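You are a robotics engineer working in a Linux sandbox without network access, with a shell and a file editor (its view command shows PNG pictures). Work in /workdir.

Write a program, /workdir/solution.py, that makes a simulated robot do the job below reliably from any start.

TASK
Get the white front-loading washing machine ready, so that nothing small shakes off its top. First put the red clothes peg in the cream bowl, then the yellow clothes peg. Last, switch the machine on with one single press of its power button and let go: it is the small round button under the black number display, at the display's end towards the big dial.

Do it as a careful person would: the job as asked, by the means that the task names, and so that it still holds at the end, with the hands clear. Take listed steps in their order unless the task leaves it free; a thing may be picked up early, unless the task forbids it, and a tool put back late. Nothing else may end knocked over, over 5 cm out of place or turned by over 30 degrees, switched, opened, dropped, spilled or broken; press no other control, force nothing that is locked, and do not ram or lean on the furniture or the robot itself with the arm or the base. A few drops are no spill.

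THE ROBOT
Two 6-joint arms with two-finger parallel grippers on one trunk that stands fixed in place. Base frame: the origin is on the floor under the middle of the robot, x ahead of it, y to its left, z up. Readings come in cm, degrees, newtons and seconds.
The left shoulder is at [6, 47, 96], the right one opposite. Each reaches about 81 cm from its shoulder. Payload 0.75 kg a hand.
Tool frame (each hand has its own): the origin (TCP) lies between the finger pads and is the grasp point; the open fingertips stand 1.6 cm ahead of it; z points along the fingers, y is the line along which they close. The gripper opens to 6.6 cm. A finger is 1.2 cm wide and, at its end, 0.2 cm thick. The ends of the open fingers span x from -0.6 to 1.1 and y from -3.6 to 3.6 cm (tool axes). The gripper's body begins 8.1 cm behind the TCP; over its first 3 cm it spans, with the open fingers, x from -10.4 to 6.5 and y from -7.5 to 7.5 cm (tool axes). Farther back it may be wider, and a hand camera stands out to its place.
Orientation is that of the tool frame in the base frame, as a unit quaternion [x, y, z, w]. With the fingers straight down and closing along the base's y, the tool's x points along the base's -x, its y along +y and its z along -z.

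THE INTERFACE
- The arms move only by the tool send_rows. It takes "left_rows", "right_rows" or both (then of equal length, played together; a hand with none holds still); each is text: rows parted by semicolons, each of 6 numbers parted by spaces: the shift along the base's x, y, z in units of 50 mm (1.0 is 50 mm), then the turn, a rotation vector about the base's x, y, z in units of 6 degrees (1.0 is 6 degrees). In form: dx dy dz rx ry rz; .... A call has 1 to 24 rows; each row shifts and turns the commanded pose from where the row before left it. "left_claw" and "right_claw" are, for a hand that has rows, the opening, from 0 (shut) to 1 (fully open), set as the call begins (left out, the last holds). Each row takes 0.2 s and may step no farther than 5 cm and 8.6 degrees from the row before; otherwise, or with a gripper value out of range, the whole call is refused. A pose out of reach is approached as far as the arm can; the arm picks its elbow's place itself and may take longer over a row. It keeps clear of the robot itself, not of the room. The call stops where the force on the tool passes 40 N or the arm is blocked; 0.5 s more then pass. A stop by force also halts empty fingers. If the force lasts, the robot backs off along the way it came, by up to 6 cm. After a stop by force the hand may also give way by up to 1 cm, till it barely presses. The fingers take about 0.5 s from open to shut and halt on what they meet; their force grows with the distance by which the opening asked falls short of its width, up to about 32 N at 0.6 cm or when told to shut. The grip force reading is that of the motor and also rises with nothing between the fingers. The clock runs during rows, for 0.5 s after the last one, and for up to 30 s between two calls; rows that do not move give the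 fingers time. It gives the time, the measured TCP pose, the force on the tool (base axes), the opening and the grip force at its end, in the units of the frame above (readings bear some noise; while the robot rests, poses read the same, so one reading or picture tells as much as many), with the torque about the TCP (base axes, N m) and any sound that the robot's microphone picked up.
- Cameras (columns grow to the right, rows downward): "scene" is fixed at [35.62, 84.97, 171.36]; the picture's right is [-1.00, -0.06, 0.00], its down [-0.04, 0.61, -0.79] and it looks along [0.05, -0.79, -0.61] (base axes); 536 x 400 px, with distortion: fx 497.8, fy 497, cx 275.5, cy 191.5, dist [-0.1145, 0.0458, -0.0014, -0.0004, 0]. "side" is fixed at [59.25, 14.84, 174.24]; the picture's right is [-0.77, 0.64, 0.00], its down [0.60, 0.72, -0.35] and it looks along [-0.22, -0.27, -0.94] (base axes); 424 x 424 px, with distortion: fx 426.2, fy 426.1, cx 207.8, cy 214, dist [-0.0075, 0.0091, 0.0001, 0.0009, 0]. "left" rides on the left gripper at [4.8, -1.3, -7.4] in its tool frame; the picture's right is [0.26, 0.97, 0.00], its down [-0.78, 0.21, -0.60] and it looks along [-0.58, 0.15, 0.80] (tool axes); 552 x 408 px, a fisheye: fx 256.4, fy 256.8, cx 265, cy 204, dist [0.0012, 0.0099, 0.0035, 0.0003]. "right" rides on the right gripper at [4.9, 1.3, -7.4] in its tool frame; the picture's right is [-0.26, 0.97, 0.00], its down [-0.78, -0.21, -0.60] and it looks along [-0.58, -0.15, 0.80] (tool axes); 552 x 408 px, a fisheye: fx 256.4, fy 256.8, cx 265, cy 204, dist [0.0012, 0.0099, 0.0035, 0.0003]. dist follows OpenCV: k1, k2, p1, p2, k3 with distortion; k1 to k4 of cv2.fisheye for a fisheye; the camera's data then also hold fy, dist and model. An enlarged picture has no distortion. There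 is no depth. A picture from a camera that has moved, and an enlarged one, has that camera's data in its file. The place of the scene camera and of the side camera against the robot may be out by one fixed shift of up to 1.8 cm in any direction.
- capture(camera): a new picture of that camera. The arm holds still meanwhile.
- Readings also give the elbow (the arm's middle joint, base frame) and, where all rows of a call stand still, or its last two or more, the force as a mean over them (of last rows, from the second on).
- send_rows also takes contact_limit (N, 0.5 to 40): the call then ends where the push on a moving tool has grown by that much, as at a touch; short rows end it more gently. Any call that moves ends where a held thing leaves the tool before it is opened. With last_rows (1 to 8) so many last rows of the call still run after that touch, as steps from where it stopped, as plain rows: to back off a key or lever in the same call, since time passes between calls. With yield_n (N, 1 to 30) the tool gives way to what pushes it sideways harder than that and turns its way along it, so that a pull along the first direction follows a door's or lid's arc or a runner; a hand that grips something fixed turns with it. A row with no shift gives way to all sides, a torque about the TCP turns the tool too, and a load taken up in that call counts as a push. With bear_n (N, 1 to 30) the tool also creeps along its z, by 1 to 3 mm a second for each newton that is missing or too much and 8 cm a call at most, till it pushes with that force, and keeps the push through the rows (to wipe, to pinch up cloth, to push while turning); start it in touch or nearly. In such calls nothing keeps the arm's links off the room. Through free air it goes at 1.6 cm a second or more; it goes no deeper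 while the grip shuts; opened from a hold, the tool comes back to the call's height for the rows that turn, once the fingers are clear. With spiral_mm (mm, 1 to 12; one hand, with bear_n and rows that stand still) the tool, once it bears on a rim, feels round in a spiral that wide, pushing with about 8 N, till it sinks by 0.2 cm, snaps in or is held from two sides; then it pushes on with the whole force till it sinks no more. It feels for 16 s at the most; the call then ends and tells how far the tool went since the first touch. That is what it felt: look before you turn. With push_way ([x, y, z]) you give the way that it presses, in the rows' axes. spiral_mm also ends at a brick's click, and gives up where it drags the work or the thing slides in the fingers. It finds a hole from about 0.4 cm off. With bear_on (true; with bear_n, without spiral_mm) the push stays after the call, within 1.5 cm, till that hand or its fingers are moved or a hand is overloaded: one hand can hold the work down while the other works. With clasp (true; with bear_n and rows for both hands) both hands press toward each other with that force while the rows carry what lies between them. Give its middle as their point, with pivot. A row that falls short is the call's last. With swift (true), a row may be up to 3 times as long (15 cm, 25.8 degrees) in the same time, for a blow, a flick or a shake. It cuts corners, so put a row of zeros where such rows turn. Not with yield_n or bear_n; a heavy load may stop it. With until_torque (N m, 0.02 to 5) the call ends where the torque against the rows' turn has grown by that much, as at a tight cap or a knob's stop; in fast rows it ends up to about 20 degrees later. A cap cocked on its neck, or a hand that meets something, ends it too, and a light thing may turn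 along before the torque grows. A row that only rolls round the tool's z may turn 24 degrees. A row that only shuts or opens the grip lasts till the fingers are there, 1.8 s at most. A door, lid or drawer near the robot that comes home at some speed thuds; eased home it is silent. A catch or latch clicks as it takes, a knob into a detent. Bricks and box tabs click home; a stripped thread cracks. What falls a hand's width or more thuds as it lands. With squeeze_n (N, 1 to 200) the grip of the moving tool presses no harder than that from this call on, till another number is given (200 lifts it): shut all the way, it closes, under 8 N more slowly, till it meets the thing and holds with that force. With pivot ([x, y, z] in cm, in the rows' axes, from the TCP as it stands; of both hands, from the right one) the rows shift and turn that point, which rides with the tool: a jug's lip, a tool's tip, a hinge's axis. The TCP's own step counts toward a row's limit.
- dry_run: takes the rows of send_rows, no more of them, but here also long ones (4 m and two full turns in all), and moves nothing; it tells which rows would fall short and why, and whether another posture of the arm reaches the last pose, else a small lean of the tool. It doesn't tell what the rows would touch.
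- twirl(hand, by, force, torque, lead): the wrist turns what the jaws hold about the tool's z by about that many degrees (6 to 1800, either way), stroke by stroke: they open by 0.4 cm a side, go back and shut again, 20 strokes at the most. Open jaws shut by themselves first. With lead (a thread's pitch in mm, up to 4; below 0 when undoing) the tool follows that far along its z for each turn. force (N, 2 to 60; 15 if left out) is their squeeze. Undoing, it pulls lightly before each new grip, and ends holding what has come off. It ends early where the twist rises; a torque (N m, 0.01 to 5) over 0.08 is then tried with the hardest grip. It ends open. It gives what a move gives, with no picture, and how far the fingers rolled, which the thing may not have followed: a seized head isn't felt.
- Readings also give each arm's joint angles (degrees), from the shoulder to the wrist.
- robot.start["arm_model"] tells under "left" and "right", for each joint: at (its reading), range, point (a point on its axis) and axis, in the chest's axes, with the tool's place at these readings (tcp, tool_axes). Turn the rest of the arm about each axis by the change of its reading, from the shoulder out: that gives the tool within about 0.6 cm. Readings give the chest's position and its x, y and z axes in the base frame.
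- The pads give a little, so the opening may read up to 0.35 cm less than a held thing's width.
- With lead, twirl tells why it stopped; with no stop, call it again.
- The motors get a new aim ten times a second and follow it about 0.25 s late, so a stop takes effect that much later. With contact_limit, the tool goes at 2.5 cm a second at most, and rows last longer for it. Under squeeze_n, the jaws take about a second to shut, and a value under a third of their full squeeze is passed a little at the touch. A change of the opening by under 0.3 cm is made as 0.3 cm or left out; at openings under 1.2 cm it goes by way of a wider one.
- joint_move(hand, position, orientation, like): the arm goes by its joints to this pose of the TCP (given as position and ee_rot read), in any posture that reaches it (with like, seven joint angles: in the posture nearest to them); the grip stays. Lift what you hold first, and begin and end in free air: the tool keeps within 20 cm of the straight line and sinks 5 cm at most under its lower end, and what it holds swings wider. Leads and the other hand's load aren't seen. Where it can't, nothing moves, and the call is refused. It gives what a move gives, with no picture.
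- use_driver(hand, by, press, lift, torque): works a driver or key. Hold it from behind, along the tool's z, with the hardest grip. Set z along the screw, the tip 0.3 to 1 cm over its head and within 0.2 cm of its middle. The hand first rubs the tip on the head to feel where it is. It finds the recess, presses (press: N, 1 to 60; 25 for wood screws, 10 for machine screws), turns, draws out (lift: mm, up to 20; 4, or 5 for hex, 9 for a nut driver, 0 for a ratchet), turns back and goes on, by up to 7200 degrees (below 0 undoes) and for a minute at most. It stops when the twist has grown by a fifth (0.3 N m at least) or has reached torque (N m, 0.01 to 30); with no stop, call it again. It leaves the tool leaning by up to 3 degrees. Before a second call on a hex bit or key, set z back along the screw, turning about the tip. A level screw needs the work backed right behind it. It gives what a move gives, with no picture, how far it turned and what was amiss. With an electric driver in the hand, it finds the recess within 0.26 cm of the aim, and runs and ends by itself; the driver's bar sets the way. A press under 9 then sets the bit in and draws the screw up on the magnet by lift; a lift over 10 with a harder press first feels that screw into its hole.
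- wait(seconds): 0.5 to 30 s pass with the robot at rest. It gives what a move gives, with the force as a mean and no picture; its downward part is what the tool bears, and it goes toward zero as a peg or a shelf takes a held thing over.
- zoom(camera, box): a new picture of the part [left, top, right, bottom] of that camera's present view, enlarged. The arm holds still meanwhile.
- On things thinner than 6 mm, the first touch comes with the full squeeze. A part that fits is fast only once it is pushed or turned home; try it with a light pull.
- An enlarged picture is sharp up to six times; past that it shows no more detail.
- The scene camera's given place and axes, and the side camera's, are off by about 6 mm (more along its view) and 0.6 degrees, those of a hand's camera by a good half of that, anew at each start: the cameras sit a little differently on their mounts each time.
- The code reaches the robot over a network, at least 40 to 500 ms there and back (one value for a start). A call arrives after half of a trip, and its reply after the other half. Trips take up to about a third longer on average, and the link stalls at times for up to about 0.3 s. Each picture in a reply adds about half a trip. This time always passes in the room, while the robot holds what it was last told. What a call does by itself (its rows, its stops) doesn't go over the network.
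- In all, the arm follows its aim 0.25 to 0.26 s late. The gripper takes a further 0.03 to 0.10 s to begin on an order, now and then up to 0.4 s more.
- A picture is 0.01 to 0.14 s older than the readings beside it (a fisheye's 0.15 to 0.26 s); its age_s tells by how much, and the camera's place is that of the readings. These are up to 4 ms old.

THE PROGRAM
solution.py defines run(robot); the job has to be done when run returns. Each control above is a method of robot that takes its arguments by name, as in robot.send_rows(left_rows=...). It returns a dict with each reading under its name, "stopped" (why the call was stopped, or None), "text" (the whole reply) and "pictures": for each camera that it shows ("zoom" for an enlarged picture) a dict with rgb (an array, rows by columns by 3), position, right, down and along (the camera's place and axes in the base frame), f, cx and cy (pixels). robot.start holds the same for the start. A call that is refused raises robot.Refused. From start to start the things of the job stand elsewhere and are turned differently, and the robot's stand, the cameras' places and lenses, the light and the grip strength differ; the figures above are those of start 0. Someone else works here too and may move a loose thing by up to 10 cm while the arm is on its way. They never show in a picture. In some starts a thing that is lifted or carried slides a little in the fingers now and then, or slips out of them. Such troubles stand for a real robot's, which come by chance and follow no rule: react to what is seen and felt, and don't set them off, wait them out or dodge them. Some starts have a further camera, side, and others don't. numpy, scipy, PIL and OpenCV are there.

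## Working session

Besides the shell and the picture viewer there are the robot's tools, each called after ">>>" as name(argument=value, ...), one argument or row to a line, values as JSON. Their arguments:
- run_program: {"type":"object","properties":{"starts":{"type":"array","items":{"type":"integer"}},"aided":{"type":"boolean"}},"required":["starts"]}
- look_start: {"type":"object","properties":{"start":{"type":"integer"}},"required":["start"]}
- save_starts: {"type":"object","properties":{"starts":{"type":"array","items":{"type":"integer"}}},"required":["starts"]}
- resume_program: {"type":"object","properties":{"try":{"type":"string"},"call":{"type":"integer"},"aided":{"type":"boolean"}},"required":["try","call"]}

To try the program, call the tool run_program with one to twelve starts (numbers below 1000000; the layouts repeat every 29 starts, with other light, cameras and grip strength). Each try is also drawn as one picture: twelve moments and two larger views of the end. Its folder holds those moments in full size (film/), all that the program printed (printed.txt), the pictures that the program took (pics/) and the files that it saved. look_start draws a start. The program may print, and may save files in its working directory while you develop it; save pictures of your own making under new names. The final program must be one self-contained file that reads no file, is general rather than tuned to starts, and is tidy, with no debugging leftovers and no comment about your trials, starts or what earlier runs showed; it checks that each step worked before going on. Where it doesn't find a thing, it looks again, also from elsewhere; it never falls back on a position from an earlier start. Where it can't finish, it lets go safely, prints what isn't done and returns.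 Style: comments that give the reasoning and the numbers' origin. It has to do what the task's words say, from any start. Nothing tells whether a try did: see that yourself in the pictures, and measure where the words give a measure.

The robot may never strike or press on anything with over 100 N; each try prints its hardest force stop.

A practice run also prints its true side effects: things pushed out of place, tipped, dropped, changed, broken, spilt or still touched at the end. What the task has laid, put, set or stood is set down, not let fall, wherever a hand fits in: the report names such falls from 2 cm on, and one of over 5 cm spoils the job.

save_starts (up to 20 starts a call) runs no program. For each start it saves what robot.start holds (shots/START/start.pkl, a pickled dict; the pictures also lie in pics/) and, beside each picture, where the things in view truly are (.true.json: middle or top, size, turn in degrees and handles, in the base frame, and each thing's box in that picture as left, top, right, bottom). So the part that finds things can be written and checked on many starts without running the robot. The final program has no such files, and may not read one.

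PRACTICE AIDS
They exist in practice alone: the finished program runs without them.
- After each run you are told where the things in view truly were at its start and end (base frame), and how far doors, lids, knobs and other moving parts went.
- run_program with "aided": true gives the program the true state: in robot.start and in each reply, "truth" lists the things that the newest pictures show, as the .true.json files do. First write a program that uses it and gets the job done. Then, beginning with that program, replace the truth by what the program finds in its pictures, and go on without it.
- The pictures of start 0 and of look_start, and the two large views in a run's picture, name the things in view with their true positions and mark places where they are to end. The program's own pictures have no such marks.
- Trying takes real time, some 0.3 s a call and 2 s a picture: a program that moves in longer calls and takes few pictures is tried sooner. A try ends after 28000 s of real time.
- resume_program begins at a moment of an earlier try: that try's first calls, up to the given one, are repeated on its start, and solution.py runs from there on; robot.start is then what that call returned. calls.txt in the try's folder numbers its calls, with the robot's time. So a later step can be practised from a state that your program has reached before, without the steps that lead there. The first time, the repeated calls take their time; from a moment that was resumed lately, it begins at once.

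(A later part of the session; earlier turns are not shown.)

>>> run_program(
  starts=[1,15,17,24,12,4,14,16,20,9],
  aided=true,
)

```text
start 1: the program ran to its end; ended at 176 s after 114 calls; force stops 0; side effects: clothes peg was let fall 2 cm into its place; picture: runs/020_start1/film.png
truly, at the start (base frame, cm): clothes peg middle [58.6, -29.4, 85.5], turned 135.0 degrees; crumb bowl middle [79.6, -29.3, 88.2], turned -51.0 degrees; clothes peg middle [66.5, -16.8, 85.5], turned 42.0 degrees; washing machine power button middle [42.7, -4.5, 76.0], slid to -0.0 (shut 0.0, open 0.2); right laundry drawer middle [54.4, -43.1, 129.6], slid to 0.0 (shut 0.0, open 21.8); clothes peg jaw middle [57.9, -29.8, 85.5], turned to -0.0 degrees (shut 0.0, open 14.0); washing machine start button middle [35.3, -11.9, 76.0], slid to -0.0 (shut 0.0, open 0.2); washing machine program dial middle [53.1, 7.0, 77.6], turned to 0.0 degrees (shut 0.0, open 315.0); clothes peg jaw middle [66.1, -16.1, 85.5], turned to -0.0 degrees (shut 0.0, open 14.0)
truly, at the end (base frame, cm): clothes peg middle [80.0, -30.3, 85.9], turned 16.0 degrees; crumb bowl middle [79.6, -29.3, 88.2], turned -51.0 degrees; clothes peg middle [79.5, -28.4, 86.5], turned 8.0 degrees; washing machine power button middle [42.7, -4.5, 76.0], slid to -0.0 (shut 0.0, open 0.2); washing machine start button middle [35.3, -11.9, 76.0], slid to -0.0 (shut 0.0, open 0.2); washing machine program dial middle [53.1, 7.0, 77.6], turned to 0.0 degrees (shut 0.0, open 315.0); right laundry drawer middle [54.4, -43.1, 129.6], slid to 0.0 (shut 0.0, open 21.8); clothes peg jaw middle [79.6, -28.4, 85.6], turned to -0.0 degrees (shut 0.0, open 14.0); clothes peg jaw middle [79.9, -29.5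, 85.9], turned to -0.0 degrees (shut 0.0, open 14.0)
truly, parts that move: washing machine power button slides from 0 (shut) to 2 (open) mm: -0 at the start, -0 to 1.4 on the way, -0 at the end; right laundry drawer slides from 0 (shut) to 218 (open) mm: 0 at the start, 0 to 0 on the way, 0 at the end; clothes peg jaw turns from 0 (shut) to 14 (open) degrees: -0 at the start, -0 to -0 on the way, -0 at the end; washing machine start button slides from 0 (shut) to 2 (open) mm: -0 at the start, -0 to -0 on the way, -0 at the end; washing machine program dial turns from 0 (shut) to 315 (open) degrees: 0 at the start, 0 to 0 on the way, 0 at the end; clothes peg jaw turns from 0 (shut) to 14 (open) degrees: -0 at the start, -0 to -0 on the way, -0 at the end; clothes peg jaw turns from 0 (shut) to 14 (open) degrees: -0 at the start, -0 to -0 on the way, -0 at the end; clothes peg jaw turns from 0 (shut) to 14 (open) degrees: -0 at the start, -0 to -0 on the way, -0 at the end
bowl [ 79.94 -29.35] [ 79.79 -29.75] 0.48
grasp r [ 58.1 -30.1] 134 [2.4, -20.0, 15.0, 0.0, 4.4] 0.0
   shut 0.78 True [0.11 0.07 0.05]
release 3.7 tilt 62 58.9
in r 3.2 
grasp y [ 66.3 -16.9] 42 [2.4, 0.0, 40.0, 0.0, 3.8] 0.0
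   shut 0.81 True [ 0.07 -0.13  0.02]
bowl [ 79.64 -29.9 ] [ 79.64 -30.05] 0.2
release 4.5 tilt 62 58.9
in y 3.5 [0.23 0.28 0.44]
  CALL 109 None click
   pressed 1 0.05 [-0.6   0.04 -0.27]
lit 0.45
Both pegs are in the bowl, and the machine is on.
calls 114 views 39

start 15: the program ran to its end; ended at 169 s after 108 calls; force stops 0; side effects: clothes peg was let fall 2 cm into its place; picture: runs/020_start15/film.png
truly, at the start (base frame, cm): clothes peg middle [55.8, -24.4, 85.5], turned -127.0 degrees; crumb bowl middle [74.1, -16.5, 88.2], turned 72.0 degrees; clothes peg middle [60.9, -8.2, 85.5], turned 160.0 degrees; washing machine power button middle [39.2, -1.0, 76.0], slid to -0.0 (shut 0.0, open 0.2); washing machine start button middle [31.7, -8.4, 76.0], slid to -0.0 (shut 0.0, open 0.2); washing machine program dial middle [49.5, 10.6, 77.6], turned to 0.0 degrees (shut 0.0, open 315.0); right laundry drawer middle [50.8, -39.5, 129.6], slid to 0.0 (shut 0.0, open 21.8); clothes peg jaw middle [60.5, -9.0, 85.5], turned to -0.0 degrees (shut 0.0, open 14.0); clothes peg jaw middle [56.3, -25.1, 85.5], turned to -0.0 degrees (shut 0.0, open 14.0)
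truly, at the end (base frame, cm): clothes peg middle [73.7, -15.7, 85.6], turned -154.0 degrees; crumb bowl middle [74.1, -16.5, 88.2], turned 72.0 degrees; clothes peg middle [74.2, -16.7, 86.5], turned -154.0 degrees; washing machine power button middle [39.2, -1.0, 76.0], slid to -0.0 (shut 0.0, open 0.2); washing machine start button middle [31.7, -8.4, 76.0], slid to -0.0 (shut 0.0, open 0.2); washing machine program dial middle [49.5, 10.6, 77.6], turned to 0.0 degrees (shut 0.0, open 315.0); right laundry drawer middle [50.8, -39.5, 129.6], slid to 0.0 (shut 0.0, open 21.8); clothes peg jaw middle [73.6, -15.9, 86.4], turned to -0.0 degrees (shut 0.0, open 14.0); clothes peg jaw middle [74.1, -16.7, 85.6], turned to -0.0 degrees (shut 0.0, open 14.0)
truly, parts that move: washing machine power button slides from 0 (shut) to 2 (open) mm: -0 at the start, -0 to 2 on the way, -0 at the end; washing machine start button slides from 0 (shut) to 2 (open) mm: -0 at the start, -0 to -0 on the way, -0 at the end; washing machine program dial turns from 0 (shut) to 315 (open) degrees: 0 at the start, 0 to 0 on the way, 0 at the end; right laundry drawer slides from 0 (shut) to 218 (open) mm: 0 at the start, 0 to 0 on the way, 0 at the end; clothes peg jaw turns from 0 (shut) to 14 (open) degrees: -0 at the start, -0 to -0 on the way, -0 at the end; clothes peg jaw turns from 0 (shut) to 14 (open) degrees: -0 at the start, -0 to -0 on the way, -0 at the end; washing machine soap drawer slides from 0 (shut) to 200 (open) mm: 0 at the start, 0 to 0 on the way, 0 at the end; clothes peg jaw turns from 0 (shut) to 14 (open) degrees: 0.5 at the start, 0.5 to 0.5 on the way, 0.5 at the end
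grasp r [ 55.3 -23.9] -127 [0.5, 180.0, 45.0, 0.0, 3.8] 0.0
   shut 1.15 True [ 0.27 -0.14  0.11]
release 4.7 tilt 56 59.0
in r 5.9 
grasp y [59.9 -7.4] 162 [0.5, 190.0, 50.0, 0.0, 4.1] 0.0
   shut 1.14 True [ 0.12 -0.07  0.13]
release 4.7 tilt 56 58.8
   at [-0.36 -0.07 -0.22]
in y 7.2 [0.25 0.27 0.53]
  CALL 103 None click
   pressed 1 0.03 [-0.45 -0.   -0.31]
lit 0.38
Both pegs are in the bowl, and the machine is on.
calls 108 views 36

start 17: the program ran to its end; ended at 176 s after 109 calls; force stops 0; side effects: none; picture: runs/020_start17/film.png
truly, at the start (base frame, cm): clothes peg middle [53.5, -16.8, 85.5], turned -107.0 degrees; crumb bowl middle [75.0, -17.6, 88.2], turned -83.0 degrees; clothes peg middle [57.7, -8.8, 85.5], turned 76.0 degrees; washing machine power button middle [39.2, -1.0, 76.0], slid to -0.0 (shut 0.0, open 0.2); right laundry drawer middle [50.8, -39.5, 129.6], slid to 0.0 (shut 0.0, open 21.8); clothes peg jaw middle [54.2, -17.1, 85.5], turned to -0.0 degrees (shut 0.0, open 14.0); washing machine start button middle [31.7, -8.4, 76.0], slid to -0.0 (shut 0.0, open 0.2); clothes peg jaw middle [56.9, -8.5, 85.5], turned to -0.0 degrees (shut 0.0, open 14.0); washing machine program dial middle [49.5, 10.6, 77.6], turned to 0.0 degrees (shut 0.0, open 315.0)
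truly, at the end (base frame, cm): clothes peg middle [67.6, -17.2, 85.9], turned -158.0 degrees; crumb bowl middle [67.9, -17.5, 88.2], turned -85.0 degrees; clothes peg middle [68.2, -18.0, 86.9], turned 24.0 degrees; washing machine power button middle [39.2, -1.0, 76.0], slid to -0.0 (shut 0.0, open 0.2); washing machine start button middle [31.7, -8.4, 76.0], slid to -0.0 (shut 0.0, open 0.2); washing machine program dial middle [49.5, 10.6, 77.6], turned to 0.0 degrees (shut 0.0, open 315.0); clothes peg jaw middle [67.8, -18.0, 85.9], turned to -0.0 degrees (shut 0.0, open 14.0); clothes peg jaw middle [68.0, -17.2, 87.0], turned to -0.0 degrees (shut 0.0, open 14.0); right laundry drawer middle [50.8, -39.5, 129.6], slid to 0.0 (shut 0.0, open 21.8)
truly, parts that move: washing machine power button slides from 0 (shut) to 2 (open) mm: -0 at the start, -0 to 1.9 on the way, -0 at the end; right laundry drawer slides from 0 (shut) to 218 (open) mm: 0 at the start, 0 to 0 on the way, 0 at the end; clothes peg jaw turns from 0 (shut) to 14 (open) degrees: -0 at the start, -0 to -0 on the way, -0 at the end; washing machine start button slides from 0 (shut) to 2 (open) mm: -0 at the start, -0 to -0 on the way, -0 at the end; clothes peg jaw turns from 0 (shut) to 14 (open) degrees: -0 at the start, -0 to -0 on the way, -0 at the end; washing machine program dial turns from 0 (shut) to 315 (open) degrees: 0 at the start, 0 to 0 on the way, 0 at the end; washing machine soap drawer slides from 0 (shut) to 200 (open) mm: 0 at the start, 0 to 0 on the way, 0 at the end; clothes peg jaw turns from 0 (shut) to 14 (open) degrees: 1 at the start, 1 to 1 on the way, 1 at the end
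bowl [ 77.59 -18.5 ] [ 69.69 -18.35] 0.51
grasp r [ 55.5 -17.7] -108 [0.5, 180.0, 30.0, 0.0, 3.8] 0.0
   shut 1.17 True [ 0.12 -0.04  0.17]
release 2.5 tilt 38 58.7
in r 5.9 
grasp y [58.9 -9.3] 76 [0.5, -25.0, 40.0, 0.0, 4.6] 0.0
   shut 1.0 True [0.1  0.06 0.08]
bowl [ 69.69 -18.2 ] [ 69.54 -18.2 ] 0.49
release 2.3 tilt 40 58.3
in y 7.8 [0.24 0.26 0.53]
  CALL 104 None click
   pressed 1 0.05 [-0.63 -0.12 -0.3 ]
lit 0.4
Both pegs are in the bowl, and the machine is on.
calls 109 views 39

start 24: the program ran to its end; ended at 176 s after 104 calls; force stops 0; side effects: clothes peg was let fall 3 cm into its place; picture: runs/020_start24/film.png
truly, at the start (base frame, cm): clothes peg middle [52.9, -27.0, 85.5], turned 13.0 degrees; crumb bowl middle [76.0, -20.0, 88.2], turned -155.0 degrees; clothes peg middle [60.7, -10.9, 85.5], turned -1.0 degrees; right laundry drawer middle [54.4, -43.1, 129.6], slid to 0.0 (shut 0.0, open 21.8); washing machine start button middle [35.3, -11.9, 76.0], slid to -0.0 (shut 0.0, open 0.2); clothes peg jaw middle [52.9, -26.1, 85.5], turned to -0.0 degrees (shut 0.0, open 14.0); washing machine program dial middle [53.1, 7.0, 77.6], turned to 0.0 degrees (shut 0.0, open 315.0); clothes peg jaw middle [60.9, -10.1, 85.5], turned to -0.0 degrees (shut 0.0, open 14.0)
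truly, at the end (base frame, cm): clothes peg middle [76.1, -20.3, 85.9], turned 12.0 degrees; crumb bowl middle [76.0, -20.0, 88.2], turned -155.0 degrees; clothes peg middle [76.0, -21.6, 85.9], turned 5.0 degrees; washing machine power button middle [42.7, -4.5, 76.0], slid to -0.0 (shut 0.0, open 0.2); washing machine start button middle [35.3, -11.9, 76.0], slid to -0.0 (shut 0.0, open 0.2); washing machine program dial middle [53.1, 7.0, 77.6], turned to 0.0 degrees (shut 0.0, open 315.0); right laundry drawer middle [54.4, -43.1, 129.6], slid to 0.0 (shut 0.0, open 21.8); clothes peg jaw middle [76.2, -21.2, 86.6], turned to -0.0 degrees (shut 0.0, open 14.0); clothes peg jaw middle [76.1, -19.5, 85.9], turned to -0.0 degrees (shut 0.0, open 14.0)
truly, parts that move: right laundry drawer slides from 0 (shut) to 218 (open) mm: 0 at the start, 0 to 0 on the way, 0 at the end; washing machine start button slides from 0 (shut) to 2 (open) mm: -0 at the start, -0 to -0 on the way, -0 at the end; clothes peg jaw turns from 0 (shut) to 14 (open) degrees: -0 at the start, -0 to -0 on the way, -0 at the end; washing machine program dial turns from 0 (shut) to 315 (open) degrees: 0 at the start, 0 to 0 on the way, 0 at the end; clothes peg jaw turns from 0 (shut) to 14 (open) degrees: -0 at the start, -0 to -0 on the way, -0 at the end; clothes peg jaw turns from 0 (shut) to 14 (open) degrees: -0 at the start, -0 to -0 on the way, -0 at the end; washing machine power button slides from 0 (shut) to 2 (open) mm: -0 at the start, -0 to 1.8 on the way, -0 at the end; washing machine soap drawer slides from 0 (shut) to 200 (open) mm: 0 at the start, 0 to 0 on the way, 0 at the end
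grasp r [ 53.  -27.5] 12 [2.4, 0.0, 20.0, 0.0, 3.8] 0.0
   shut 0.8 True [ 0.23 -0.51  0.13]
release 3.5 tilt 60 58.7
in r 4.2 
grasp y [ 60.9 -11.8] -2 [2.4, 0.0, 40.0, 0.0, 3.8] 0.0
   shut 0.84 True [-0.01  0.03  0.14]
bowl [ 76.39 -21.3 ] [ 76.64 -21.3 ] 0.47
release 4.2 tilt 60 58.9
in y 4.2 [0.25 0.32 0.44]
  CALL 99 None click
   pressed 1 0.11 [-0.5   0.02 -0.31]
lit 0.42
Both pegs are in the bowl, and the machine is on.
calls 104 views 34

start 12: the program ran to its end; ended at 158 s after 106 calls; force stops 1, the hardest at 40 N; side effects: clothes peg was let fall 3 cm into its place; picture: runs/020_start12/film.png
truly, at the start (base frame, cm): clothes peg middle [52.0, -28.2, 85.5], turned 149.0 degrees; crumb bowl middle [71.0, -15.6, 88.2], turned 125.0 degrees; clothes peg middle [61.2, 3.6, 85.5], turned 57.0 degrees; washing machine power button middle [39.2, -1.0, 76.0], slid to -0.0 (shut 0.0, open 0.2); clothes peg jaw middle [51.5, -28.8, 85.5], turned to -0.0 degrees (shut 0.0, open 14.0); washing machine start button middle [31.7, -8.4, 76.0], slid to -0.0 (shut 0.0, open 0.2); right laundry drawer middle [50.8, -39.5, 129.6], slid to 0.0 (shut 0.0, open 21.8); washing machine program dial middle [49.5, 10.6, 77.6], turned to 0.0 degrees (shut 0.0, open 315.0); clothes peg jaw middle [60.6, 4.1, 85.5], turned to -0.0 degrees (shut 0.0, open 14.0)
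truly, at the end (base frame, cm): clothes peg middle [70.4, -15.1, 85.9], turned -144.0 degrees; crumb bowl middle [71.0, -15.6, 88.2], turned 125.0 degrees; clothes peg middle [71.8, -16.6, 85.8], turned 33.0 degrees; washing machine power button middle [39.2, -1.0, 76.0], slid to -0.0 (shut 0.0, open 0.2); washing machine start button middle [31.7, -8.4, 76.0], slid to -0.0 (shut 0.0, open 0.2); right laundry drawer middle [50.8, -39.5, 129.6], slid to 0.0 (shut 0.0, open 21.8); washing machine program dial middle [49.5, 10.6, 77.6], turned to 0.0 degrees (shut 0.0, open 315.0); clothes peg jaw middle [70.8, -15.9, 85.9], turned to -0.0 degrees (shut 0.0, open 14.0); clothes peg jaw middle [71.7, -16.2, 86.5], turned to -0.0 degrees (shut 0.0, open 14.0)
truly, parts that move: washing machine power button slides from 0 (shut) to 2 (open) mm: -0 at the start, -0 to 2 on the way, -0 at the end; clothes peg jaw turns from 0 (shut) to 14 (open) degrees: -0 at the start, -0 to -0 on the way, -0 at the end; washing machine start button slides from 0 (shut) to 2 (open) mm: -0 at the start, -0 to -0 on the way, -0 at the end; right laundry drawer slides from 0 (shut) to 218 (open) mm: 0 at the start, 0 to 0 on the way, 0 at the end; washing machine program dial turns from 0 (shut) to 315 (open) degrees: 0 at the start, 0 to 0 on the way, 0 at the end; clothes peg jaw turns from 0 (shut) to 14 (open) degrees: -0 at the start, -0 to -0 on the way, -0 at the end; washing machine soap drawer slides from 0 (shut) to 200 (open) mm: 0 at the start, 0 to 0 on the way, 0 at the end; clothes peg jaw turns from 0 (shut) to 14 (open) degrees: -0 at the start, -0 to -0 on the way, -0 at the end
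grasp r [ 51.6 -28.9] 149 [0.5, 180.0, 30.0, 0.0, 3.8] 0.0
   shut 1.18 True [ 0.2  -0.04  0.08]
release 3.5 tilt 46 58.8
   at [-0.42 -0.22 -0.29]
  CALL 47 stopped in row 6 (right hand): the force on the tool passed its limit  None
in r 5.9 
grasp y [61.1  3.3] 57 [-1.0, 0.0, 50.0, 0.0, 3.8] 0.0
   shut 1.04 True [ 0.07 -0.34  0.16]
release 3.7 tilt 46 58.4
in y 6.8 [0.26 0.3  0.52]
  CALL 101 None click
   pressed 1 0.12 [-0.66 -0.02 -0.13]
lit 0.51
Both pegs are in the bowl, and the machine is on.
calls 106 views 36

start 4: the program ran to its end; ended at 182 s after 111 calls; force stops 0; side effects: none; picture: runs/020_start4/film.png
truly, at the start (base frame, cm): clothes peg middle [50.9, -22.6, 85.5], turned 38.0 degrees; crumb bowl middle [62.9, -10.5, 88.2], turned 139.0 degrees; clothes peg middle [56.0, -2.5, 85.5], turned 50.0 degrees; washing machine power button middle [35.6, -4.5, 76.0], slid to -0.0 (shut 0.0, open 0.2); clothes peg jaw middle [50.5, -21.9, 85.5], turned to -0.0 degrees (shut 0.0, open 14.0); right laundry drawer middle [47.3, -43.0, 129.6], slid to 0.0 (shut 0.0, open 21.8); washing machine program dial middle [46.0, 7.0, 77.6], turned to 0.0 degrees (shut 0.0, open 315.0); washing machine start button middle [28.2, -11.9, 76.0], slid to -0.0 (shut 0.0, open 0.2); clothes peg jaw middle [55.5, -1.9, 85.5], turned to -0.0 degrees (shut 0.0, open 14.0); washing powder box middle [68.9, 12.4, 97.5], turned -135.0 degrees
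truly, at the end (base frame, cm): clothes peg middle [67.4, -6.7, 85.9], turned 34.0 degrees; crumb bowl middle [66.7, -6.1, 88.2], turned 139.0 degrees; clothes peg middle [66.3, -4.9, 86.7], turned 21.0 degrees; washing machine power button middle [35.6, -4.5, 76.0], slid to -0.0 (shut 0.0, open 0.2); washing machine start button middle [28.2, -11.9, 76.0], slid to -0.0 (shut 0.0, open 0.2); washing machine program dial middle [46.0, 7.0, 77.6], turned to 0.0 degrees (shut 0.0, open 315.0); right laundry drawer middle [47.3, -43.0, 129.6], slid to 0.0 (shut 0.0, open 21.8); clothes peg jaw middle [67.0, -6.0, 85.9], turned to -0.0 degrees (shut 0.0, open 14.0); clothes peg jaw middle [66.4, -4.9, 85.9], turned to -0.0 degrees (shut 0.0, open 14.0); washing powder box middle [68.9, 12.4, 97.5], turned -135.0 degrees
truly, parts that move: washing machine power button slides from 0 (shut) to 2 (open) mm: -0 at the start, -0 to 1.9 on the way, -0 at the end; clothes peg jaw turns from 0 (shut) to 14 (open) degrees: -0 at the start, -0 to -0 on the way, -0 at the end; right laundry drawer slides from 0 (shut) to 218 (open) mm: 0 at the start, 0 to 0 on the way, 0 at the end; washing machine program dial turns from 0 (shut) to 315 (open) degrees: 0 at the start, 0 to 0 on the way, 0 at the end; washing machine start button slides from 0 (shut) to 2 (open) mm: -0 at the start, -0 to -0 on the way, -0 at the end; clothes peg jaw turns from 0 (shut) to 14 (open) degrees: -0 at the start, -0 to -0 on the way, -0 at the end; washing machine soap drawer slides from 0 (shut) to 200 (open) mm: 0 at the start, 0 to 0 on the way, 0 at the end; clothes peg jaw turns from 0 (shut) to 14 (open) degrees: -0 at the start, -0 to -0 on the way, -0 at the end
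grasp r [ 51.  -22.3] 38 [0.5, 0.0, 30.0, 0.0, 3.8] 0.0
   follow [4.35 5.05] 0.52 0.23
grasp r [ 51.  -22.3] 38 [2.4, 0.0, 20.0, 0.0, 3.8] 0.0
   shut 0.81 True [ 0.23 -0.02 -0.06]
release 3.2 tilt 56 58.3
in r 5.0 
grasp y [55.9 -2.6] 50 [0.5, 0.0, 35.0, 0.0, 3.8] 0.0
   shut 1.06 True [ 0.24 -0.26  0.02]
release 4.1 tilt 54 58.6
in y 5.8 [0.22 0.28 0.53]
  CALL 106 None click
   pressed 1 0.12 [-0.53 -0.02 -0.32]
lit 0.46
Both pegs are in the bowl, and the machine is on.
calls 111 views 38

start 14: the program ran to its end; ended at 172 s after 111 calls; force stops 1, the hardest at 40 N; side effects: none; picture: runs/020_start14/film.png
truly, at the start (base frame, cm): clothes peg middle [47.3, -26.6, 85.5], turned 102.0 degrees; crumb bowl middle [72.8, -22.1, 88.2], turned -58.0 degrees; clothes peg middle [49.5, -20.6, 85.5], turned -62.0 degrees; washing machine power button middle [39.2, -1.0, 76.0], slid to -0.0 (shut 0.0, open 0.2); clothes peg jaw middle [46.5, -26.6, 85.5], turned to -0.0 degrees (shut 0.0, open 14.0); right laundry drawer middle [50.8, -39.5, 129.6], slid to 0.0 (shut 0.0, open 21.8); clothes peg jaw middle [50.3, -20.3, 85.5], turned to -0.0 degrees (shut 0.0, open 14.0); washing machine start button middle [31.7, -8.4, 76.0], slid to -0.0 (shut 0.0, open 0.2)
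truly, at the end (base frame, cm): clothes peg middle [73.0, -22.8, 85.9], turned 16.0 degrees; crumb bowl middle [72.8, -22.1, 88.2], turned -58.0 degrees; clothes peg middle [72.3, -20.4, 86.3], turned 14.0 degrees; washing machine power button middle [39.2, -1.0, 76.0], slid to -0.0 (shut 0.0, open 0.2); washing machine start button middle [31.7, -8.4, 76.0], slid to -0.0 (shut 0.0, open 0.2); washing machine program dial middle [49.5, 10.6, 77.6], turned to 0.0 degrees (shut 0.0, open 315.0); right laundry drawer middle [50.8, -39.5, 129.6], slid to 0.0 (shut 0.0, open 21.8); clothes peg jaw middle [72.6, -21.2, 86.1], turned to -0.0 degrees (shut 0.0, open 14.0); clothes peg jaw middle [72.9, -22.0, 85.9], turned to -0.0 degrees (shut 0.0, open 14.0)
truly, parts that move: washing machine power button slides from 0 (shut) to 2 (open) mm: -0 at the start, -0 to 1.9 on the way, -0 at the end; clothes peg jaw turns from 0 (shut) to 14 (open) degrees: -0 at the start, -0 to -0 on the way, -0 at the end; right laundry drawer slides from 0 (shut) to 218 (open) mm: 0 at the start, 0 to 0 on the way, 0 at the end; clothes peg jaw turns from 0 (shut) to 14 (open) degrees: -0 at the start, -0 to -0 on the way, -0 at the end; washing machine start button slides from 0 (shut) to 2 (open) mm: -0 at the start, -0 to -0 on the way, -0 at the end; washing machine program dial turns from 0 (shut) to 315 (open) degrees: 0 at the start, 0 to 0 on the way, 0 at the end; clothes peg jaw turns from 0 (shut) to 14 (open) degrees: -0 at the start, -0 to -0 on the way, -0 at the end; clothes peg jaw turns from 0 (shut) to 14 (open) degrees: -0 at the start, -0 to -0 on the way, -0 at the end
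grasp r [ 47.4 -25.5] 104 [0.5, 0.0, 10.0, 0.0, 3.8] 0.0
   shut 1.07 True [0.13 0.05 0.13]
release 3.4 tilt 48 58.6
   at [-0.21 -0.33 -0.09]
in r 6.2 
grasp y [ 50.4 -19.2] -60 [0.5, 0.0, 30.0, 0.0, 3.8] 0.0
   shut 1.04 True [ 0.09 -0.2   0.13]
release 3.2 tilt 46 59.0
   at [-0.42 -0.06 -0.16]
  CALL 78 stopped in row 2 (right hand): the force on the tool passed its limit  None
in y 6.4 [0.28 0.31 0.49]
  CALL 106 None click
   pressed 1 0.04 [-0.39  0.01 -0.24]
lit 0.48
Both pegs are in the bowl, and the machine is on.
calls 111 views 35

start 16: the program ran to its end; ended at 174 s after 108 calls; force stops 0; side effects: none; picture: runs/020_start16/film.png
truly, at the start (base frame, cm): clothes peg middle [46.6, -26.8, 85.5], turned 93.0 degrees; crumb bowl middle [69.1, -21.6, 88.2], turned 138.0 degrees; clothes peg middle [61.2, -7.6, 85.5], turned 42.0 degrees; washing machine power button middle [39.2, -1.0, 76.0], slid to -0.0 (shut 0.0, open 0.2); clothes peg jaw middle [45.8, -26.8, 85.5], turned to -0.0 degrees (shut 0.0, open 14.0); right laundry drawer middle [50.8, -39.5, 129.6], slid to 0.0 (shut 0.0, open 21.8); washing machine start button middle [31.7, -8.4, 76.0], slid to -0.0 (shut 0.0, open 0.2); washing machine program dial middle [49.5, 10.6, 77.6], turned to 0.0 degrees (shut 0.0, open 315.0); clothes peg jaw middle [60.8, -6.9, 85.5], turned to -0.0 degrees (shut 0.0, open 14.0)
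truly, at the end (base frame, cm): clothes peg middle [69.2, -21.9, 85.9], turned 24.0 degrees; crumb bowl middle [69.1, -21.6, 88.2], turned 138.0 degrees; clothes peg middle [68.9, -22.4, 86.9], turned 21.0 degrees; washing machine power button middle [39.2, -1.0, 76.0], slid to -0.0 (shut 0.0, open 0.2); washing machine start button middle [31.7, -8.4, 76.0], slid to -0.0 (shut 0.0, open 0.2); clothes peg jaw middle [68.8, -21.6, 87.0], turned to -0.0 degrees (shut 0.0, open 14.0); clothes peg jaw middle [69.0, -21.1, 85.9], turned to -0.0 degrees (shut 0.0, open 14.0); washing machine program dial middle [49.5, 10.6, 77.6], turned to 0.0 degrees (shut 0.0, open 315.0); right laundry drawer middle [50.8, -39.5, 129.6], slid to 0.0 (shut 0.0, open 21.8)
truly, parts that move: washing machine power button slides from 0 (shut) to 2 (open) mm: -0 at the start, -0 to 2 on the way, -0 at the end; clothes peg jaw turns from 0 (shut) to 14 (open) degrees: -0 at the start, -0 to -0 on the way, -0 at the end; right laundry drawer slides from 0 (shut) to 218 (open) mm: 0 at the start, 0 to 0 on the way, 0 at the end; washing machine start button slides from 0 (shut) to 2 (open) mm: -0 at the start, -0 to -0 on the way, -0 at the end; washing machine program dial turns from 0 (shut) to 315 (open) degrees: 0 at the start, 0 to 0 on the way, 0 at the end; clothes peg jaw turns from 0 (shut) to 14 (open) degrees: -0 at the start, -0 to -0 on the way, -0 at the end; clothes peg jaw turns from 0 (shut) to 14 (open) degrees: -0 at the start, -0 to -0 on the way, -0 at the end; clothes peg jaw turns from 0 (shut) to 14 (open) degrees: -0 at the start, -0 to -0 on the way, -0 at the end
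grasp r [ 45.3 -27.4] 91 [0.5, 0.0, 10.0, 0.0, 3.8] 0.0
   shut 1.08 True [ 0.11  0.11 -0.1 ]
release 2.7 tilt 34 57.6
in r 6.8 
grasp y [60.9 -8.6] 40 [0.5, 0.0, 35.0, 0.0, 3.8] 0.0
   shut 1.1 True [ 0.45 -0.48 -0.06]
release 2.3 tilt 36 56.4
in y 7.2 [0.25 0.28 0.52]
  CALL 103 None click
   pressed 1 0.0 [-0.48 -0.05 -0.23]
lit 0.44
Both pegs are in the bowl, and the machine is on.
calls 108 views 35

start 20: the program ran to its end; ended at 186 s after 106 calls; force stops 0; side effects: none; picture: runs/020_start20/film.png
truly, at the start (base frame, cm): clothes peg middle [52.1, -21.2, 85.5], turned -98.0 degrees; crumb bowl middle [67.4, -8.8, 88.2], turned 22.0 degrees; clothes peg middle [59.6, 2.8, 85.5], turned -139.0 degrees; washing machine power button middle [39.2, -1.0, 76.0], slid to -0.0 (shut 0.0, open 0.2); right laundry drawer middle [50.8, -39.5, 129.6], slid to 0.0 (shut 0.0, open 21.8); clothes peg jaw middle [52.9, -21.5, 85.5], turned to -0.0 degrees (shut 0.0, open 14.0); washing machine start button middle [31.7, -8.4, 76.0], slid to -0.0 (shut 0.0, open 0.2); washing machine program dial middle [49.5, 10.6, 77.6], turned to 0.0 degrees (shut 0.0, open 315.0); clothes peg jaw middle [60.0, 2.1, 85.5], turned to -0.0 degrees (shut 0.0, open 14.0)
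truly, at the end (base frame, cm): clothes peg middle [67.0, -8.7, 85.9], turned -142.0 degrees; crumb bowl middle [67.4, -8.8, 88.2], turned 22.0 degrees; clothes peg middle [68.0, -8.1, 86.9], turned -143.0 degrees; washing machine power button middle [39.2, -1.0, 76.0], slid to -0.0 (shut 0.0, open 0.2); washing machine start button middle [31.7, -8.4, 76.0], slid to -0.0 (shut 0.0, open 0.2); washing machine program dial middle [49.5, 10.6, 77.6], turned to 0.0 degrees (shut 0.0, open 315.0); right laundry drawer middle [50.8, -39.5, 129.6], slid to 0.0 (shut 0.0, open 21.8); clothes peg jaw middle [67.4, -9.4, 85.9], turned to -0.0 degrees (shut 0.0, open 14.0); clothes peg jaw middle [68.4, -8.8, 86.9], turned to -0.0 degrees (shut 0.0, open 14.0)
truly, parts that move: washing machine power button slides from 0 (shut) to 2 (open) mm: -0 at the start, -0 to 1.7 on the way, -0 at the end; right laundry drawer slides from 0 (shut) to 218 (open) mm: 0 at the start, 0 to 0 on the way, 0 at the end; clothes peg jaw turns from 0 (shut) to 14 (open) degrees: -0 at the start, -0 to -0 on the way, -0 at the end; washing machine start button slides from 0 (shut) to 2 (open) mm: -0 at the start, -0 to -0 on the way, -0 at the end; washing machine program dial turns from 0 (shut) to 315 (open) degrees: 0 at the start, 0 to 0 on the way, 0 at the end; clothes peg jaw turns from 0 (shut) to 14 (open) degrees: -0 at the start, -0 to -0 on the way, -0 at the end; clothes peg jaw turns from 0 (shut) to 14 (open) degrees: -0 at the start, -0 to -0 on the way, -0 at the end; washing machine soap drawer slides from 0 (shut) to 200 (open) mm: 0 at the start, 0 to 0 on the way, 0 at the end
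grasp r [ 52.7 -21.8] -98 [0.5, 180.0, 10.0, 0.0, 3.8] 0.0
   shut 1.17 True [0.18 0.08 0.16]
release 3.7 tilt 48 59.0
   at [-0.25 -0.08 -0.33]
in r 5.6 
grasp y [60.3  2.1] -139 [0.5, 175.0, 50.0, 0.0, 4.0] 0.0
   shut 1.22 True [ 0.34 -0.27  0.18]
release 3.7 tilt 48 58.5
   at [-0.22 -0.02 -0.38]
in y 7.0 [0.27 0.29 0.53]
  CALL 101 None click
   pressed 1 0.06 [-0.58 -0.19 -0.24]
lit 0.41
Both pegs are in the bowl, and the machine is on.
calls 106 views 36

start 9: the program ran to its end; ended at 168 s after 109 calls; force stops 0; side effects: none; picture: runs/020_start9/film.png
truly, at the start (base frame, cm): clothes peg middle [55.8, -25.5, 85.5], turned 20.0 degrees; crumb bowl middle [70.1, -13.4, 88.2], turned -35.0 degrees; clothes peg middle [59.7, -3.8, 85.5], turned 52.0 degrees; washing machine power button middle [39.2, -8.0, 76.0], slid to -0.0 (shut 0.0, open 0.2); washing machine program dial middle [49.5, 3.5, 77.6], turned to 0.0 degrees (shut 0.0, open 315.0); washing machine start button middle [31.7, -15.5, 76.0], slid to -0.0 (shut 0.0, open 0.2); clothes peg jaw middle [59.1, -3.1, 85.5], turned to -0.0 degrees (shut 0.0, open 14.0)
truly, at the end (base frame, cm): clothes peg middle [70.1, -13.4, 85.9], turned 39.0 degrees; crumb bowl middle [70.1, -13.4, 88.2], turned -35.0 degrees; clothes peg middle [69.8, -14.2, 86.9], turned 22.0 degrees; washing machine power button middle [39.2, -8.0, 76.0], slid to -0.0 (shut 0.0, open 0.2); washing machine start button middle [31.7, -15.5, 76.0], slid to -0.0 (shut 0.0, open 0.2); washing machine program dial middle [49.5, 3.5, 77.6], turned to 0.0 degrees (shut 0.0, open 315.0); clothes peg jaw middle [69.6, -13.4, 87.0], turned to -0.0 degrees (shut 0.0, open 14.0); right laundry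 drawer middle [50.8, -46.6, 129.6], slid to 0.0 (shut 0.0, open 21.8); clothes peg jaw middle [69.7, -12.6, 85.9], turned to -0.0 degrees (shut 0.0, open 14.0)
truly, parts that move: washing machine power button slides from 0 (shut) to 2 (open) mm: -0 at the start, -0 to 1.6 on the way, -0 at the end; washing machine program dial turns from 0 (shut) to 315 (open) degrees: 0 at the start, 0 to 0 on the way, 0 at the end; washing machine start button slides from 0 (shut) to 2 (open) mm: -0 at the start, -0 to -0 on the way, -0 at the end; clothes peg jaw turns from 0 (shut) to 14 (open) degrees: -0 at the start, -0 to -0 on the way, -0 at the end; clothes peg jaw turns from 0 (shut) to 14 (open) degrees: -0 at the start, -0 to -0 on the way, -0 at the end; right laundry drawer slides from 0 (shut) to 218 (open) mm: 0 at the start, 0 to 0 on the way, 0 at the end; clothes peg jaw turns from 0 (shut) to 14 (open) degrees: -0 at the start, -0 to -0 on the way, -0 at the end; washing machine soap drawer slides from 0 (shut) to 200 (open) mm: 0 at the start, 0 to 0 on the way, 0 at the end
bowl [ 72.99 -13.15] [ 70.44 -12.65] 0.63
grasp r [ 56.2 -24.5] 20 [1.5, 0.0, 20.0, 0.0, 3.8] 0.0
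   shut 0.91 True [0.01 0.42 0.13]
release 3.3 tilt 52 58.7
in r 7.7 
grasp y [59.7 -2.8] 52 [0.5, 0.0, 50.0, 0.0, 3.8] 0.0
   shut 1.05 True [-0.32  0.35  0.07]
bowl [ 70.54 -12.7 ] [ 70.39 -12.8 ] 0.38
release 4.1 tilt 48 58.8
in y 6.8 [0.28 0.3  0.51]
  CALL 104 None click
   pressed 1 0.06 [-0.54 -0.02 -0.21]
lit 0.43
Both pegs are in the bowl, and the machine is on.
calls 109 views 36
```

```bash
cd /workdir; ls; ls dev dev/src; cat dev/build.sh; wc -l dev/src/*
```

```text
dev
pics
runs
shots
solution.py
start0
summ.py
dev:
base.py
bowl0.py
build.sh
calib.py
dv.py
ed.py
err0.py
falls.py
fing.py
geo.py
grip.py
harness.py
kin.py
kin2.py
layouts.py
lib.py
mont.py
mv.py
panel0.py
pegshape.py
plot.py
reach.py
src
t_b2.py
t_b3.py
t_bowl.py
t_sight.py
t_size.py
tips0.py

dev/src:
10_head.py
20_view.py
30_arm.py
40_sight.py
50_pegs.py
60_button.py
90_run.py
#!/bin/sh
cd /workdir/dev
if [ "$1" = dev ]; then cat src/*.py harness.py > ../solution.py; else cat src/*.py | grep -v '#DBG' > ../solution.py; fi
python3 -c "import ast;ast.parse(open('/workdir/solution.py').read())" && wc -l ../solution.py
   73 dev/src/10_head.py
  191 dev/src/20_view.py
  260 dev/src/30_arm.py
  137 dev/src/40_sight.py
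  446 dev/src/50_pegs.py
   94 dev/src/60_button.py
   46 dev/src/90_run.py
 1247 total
```

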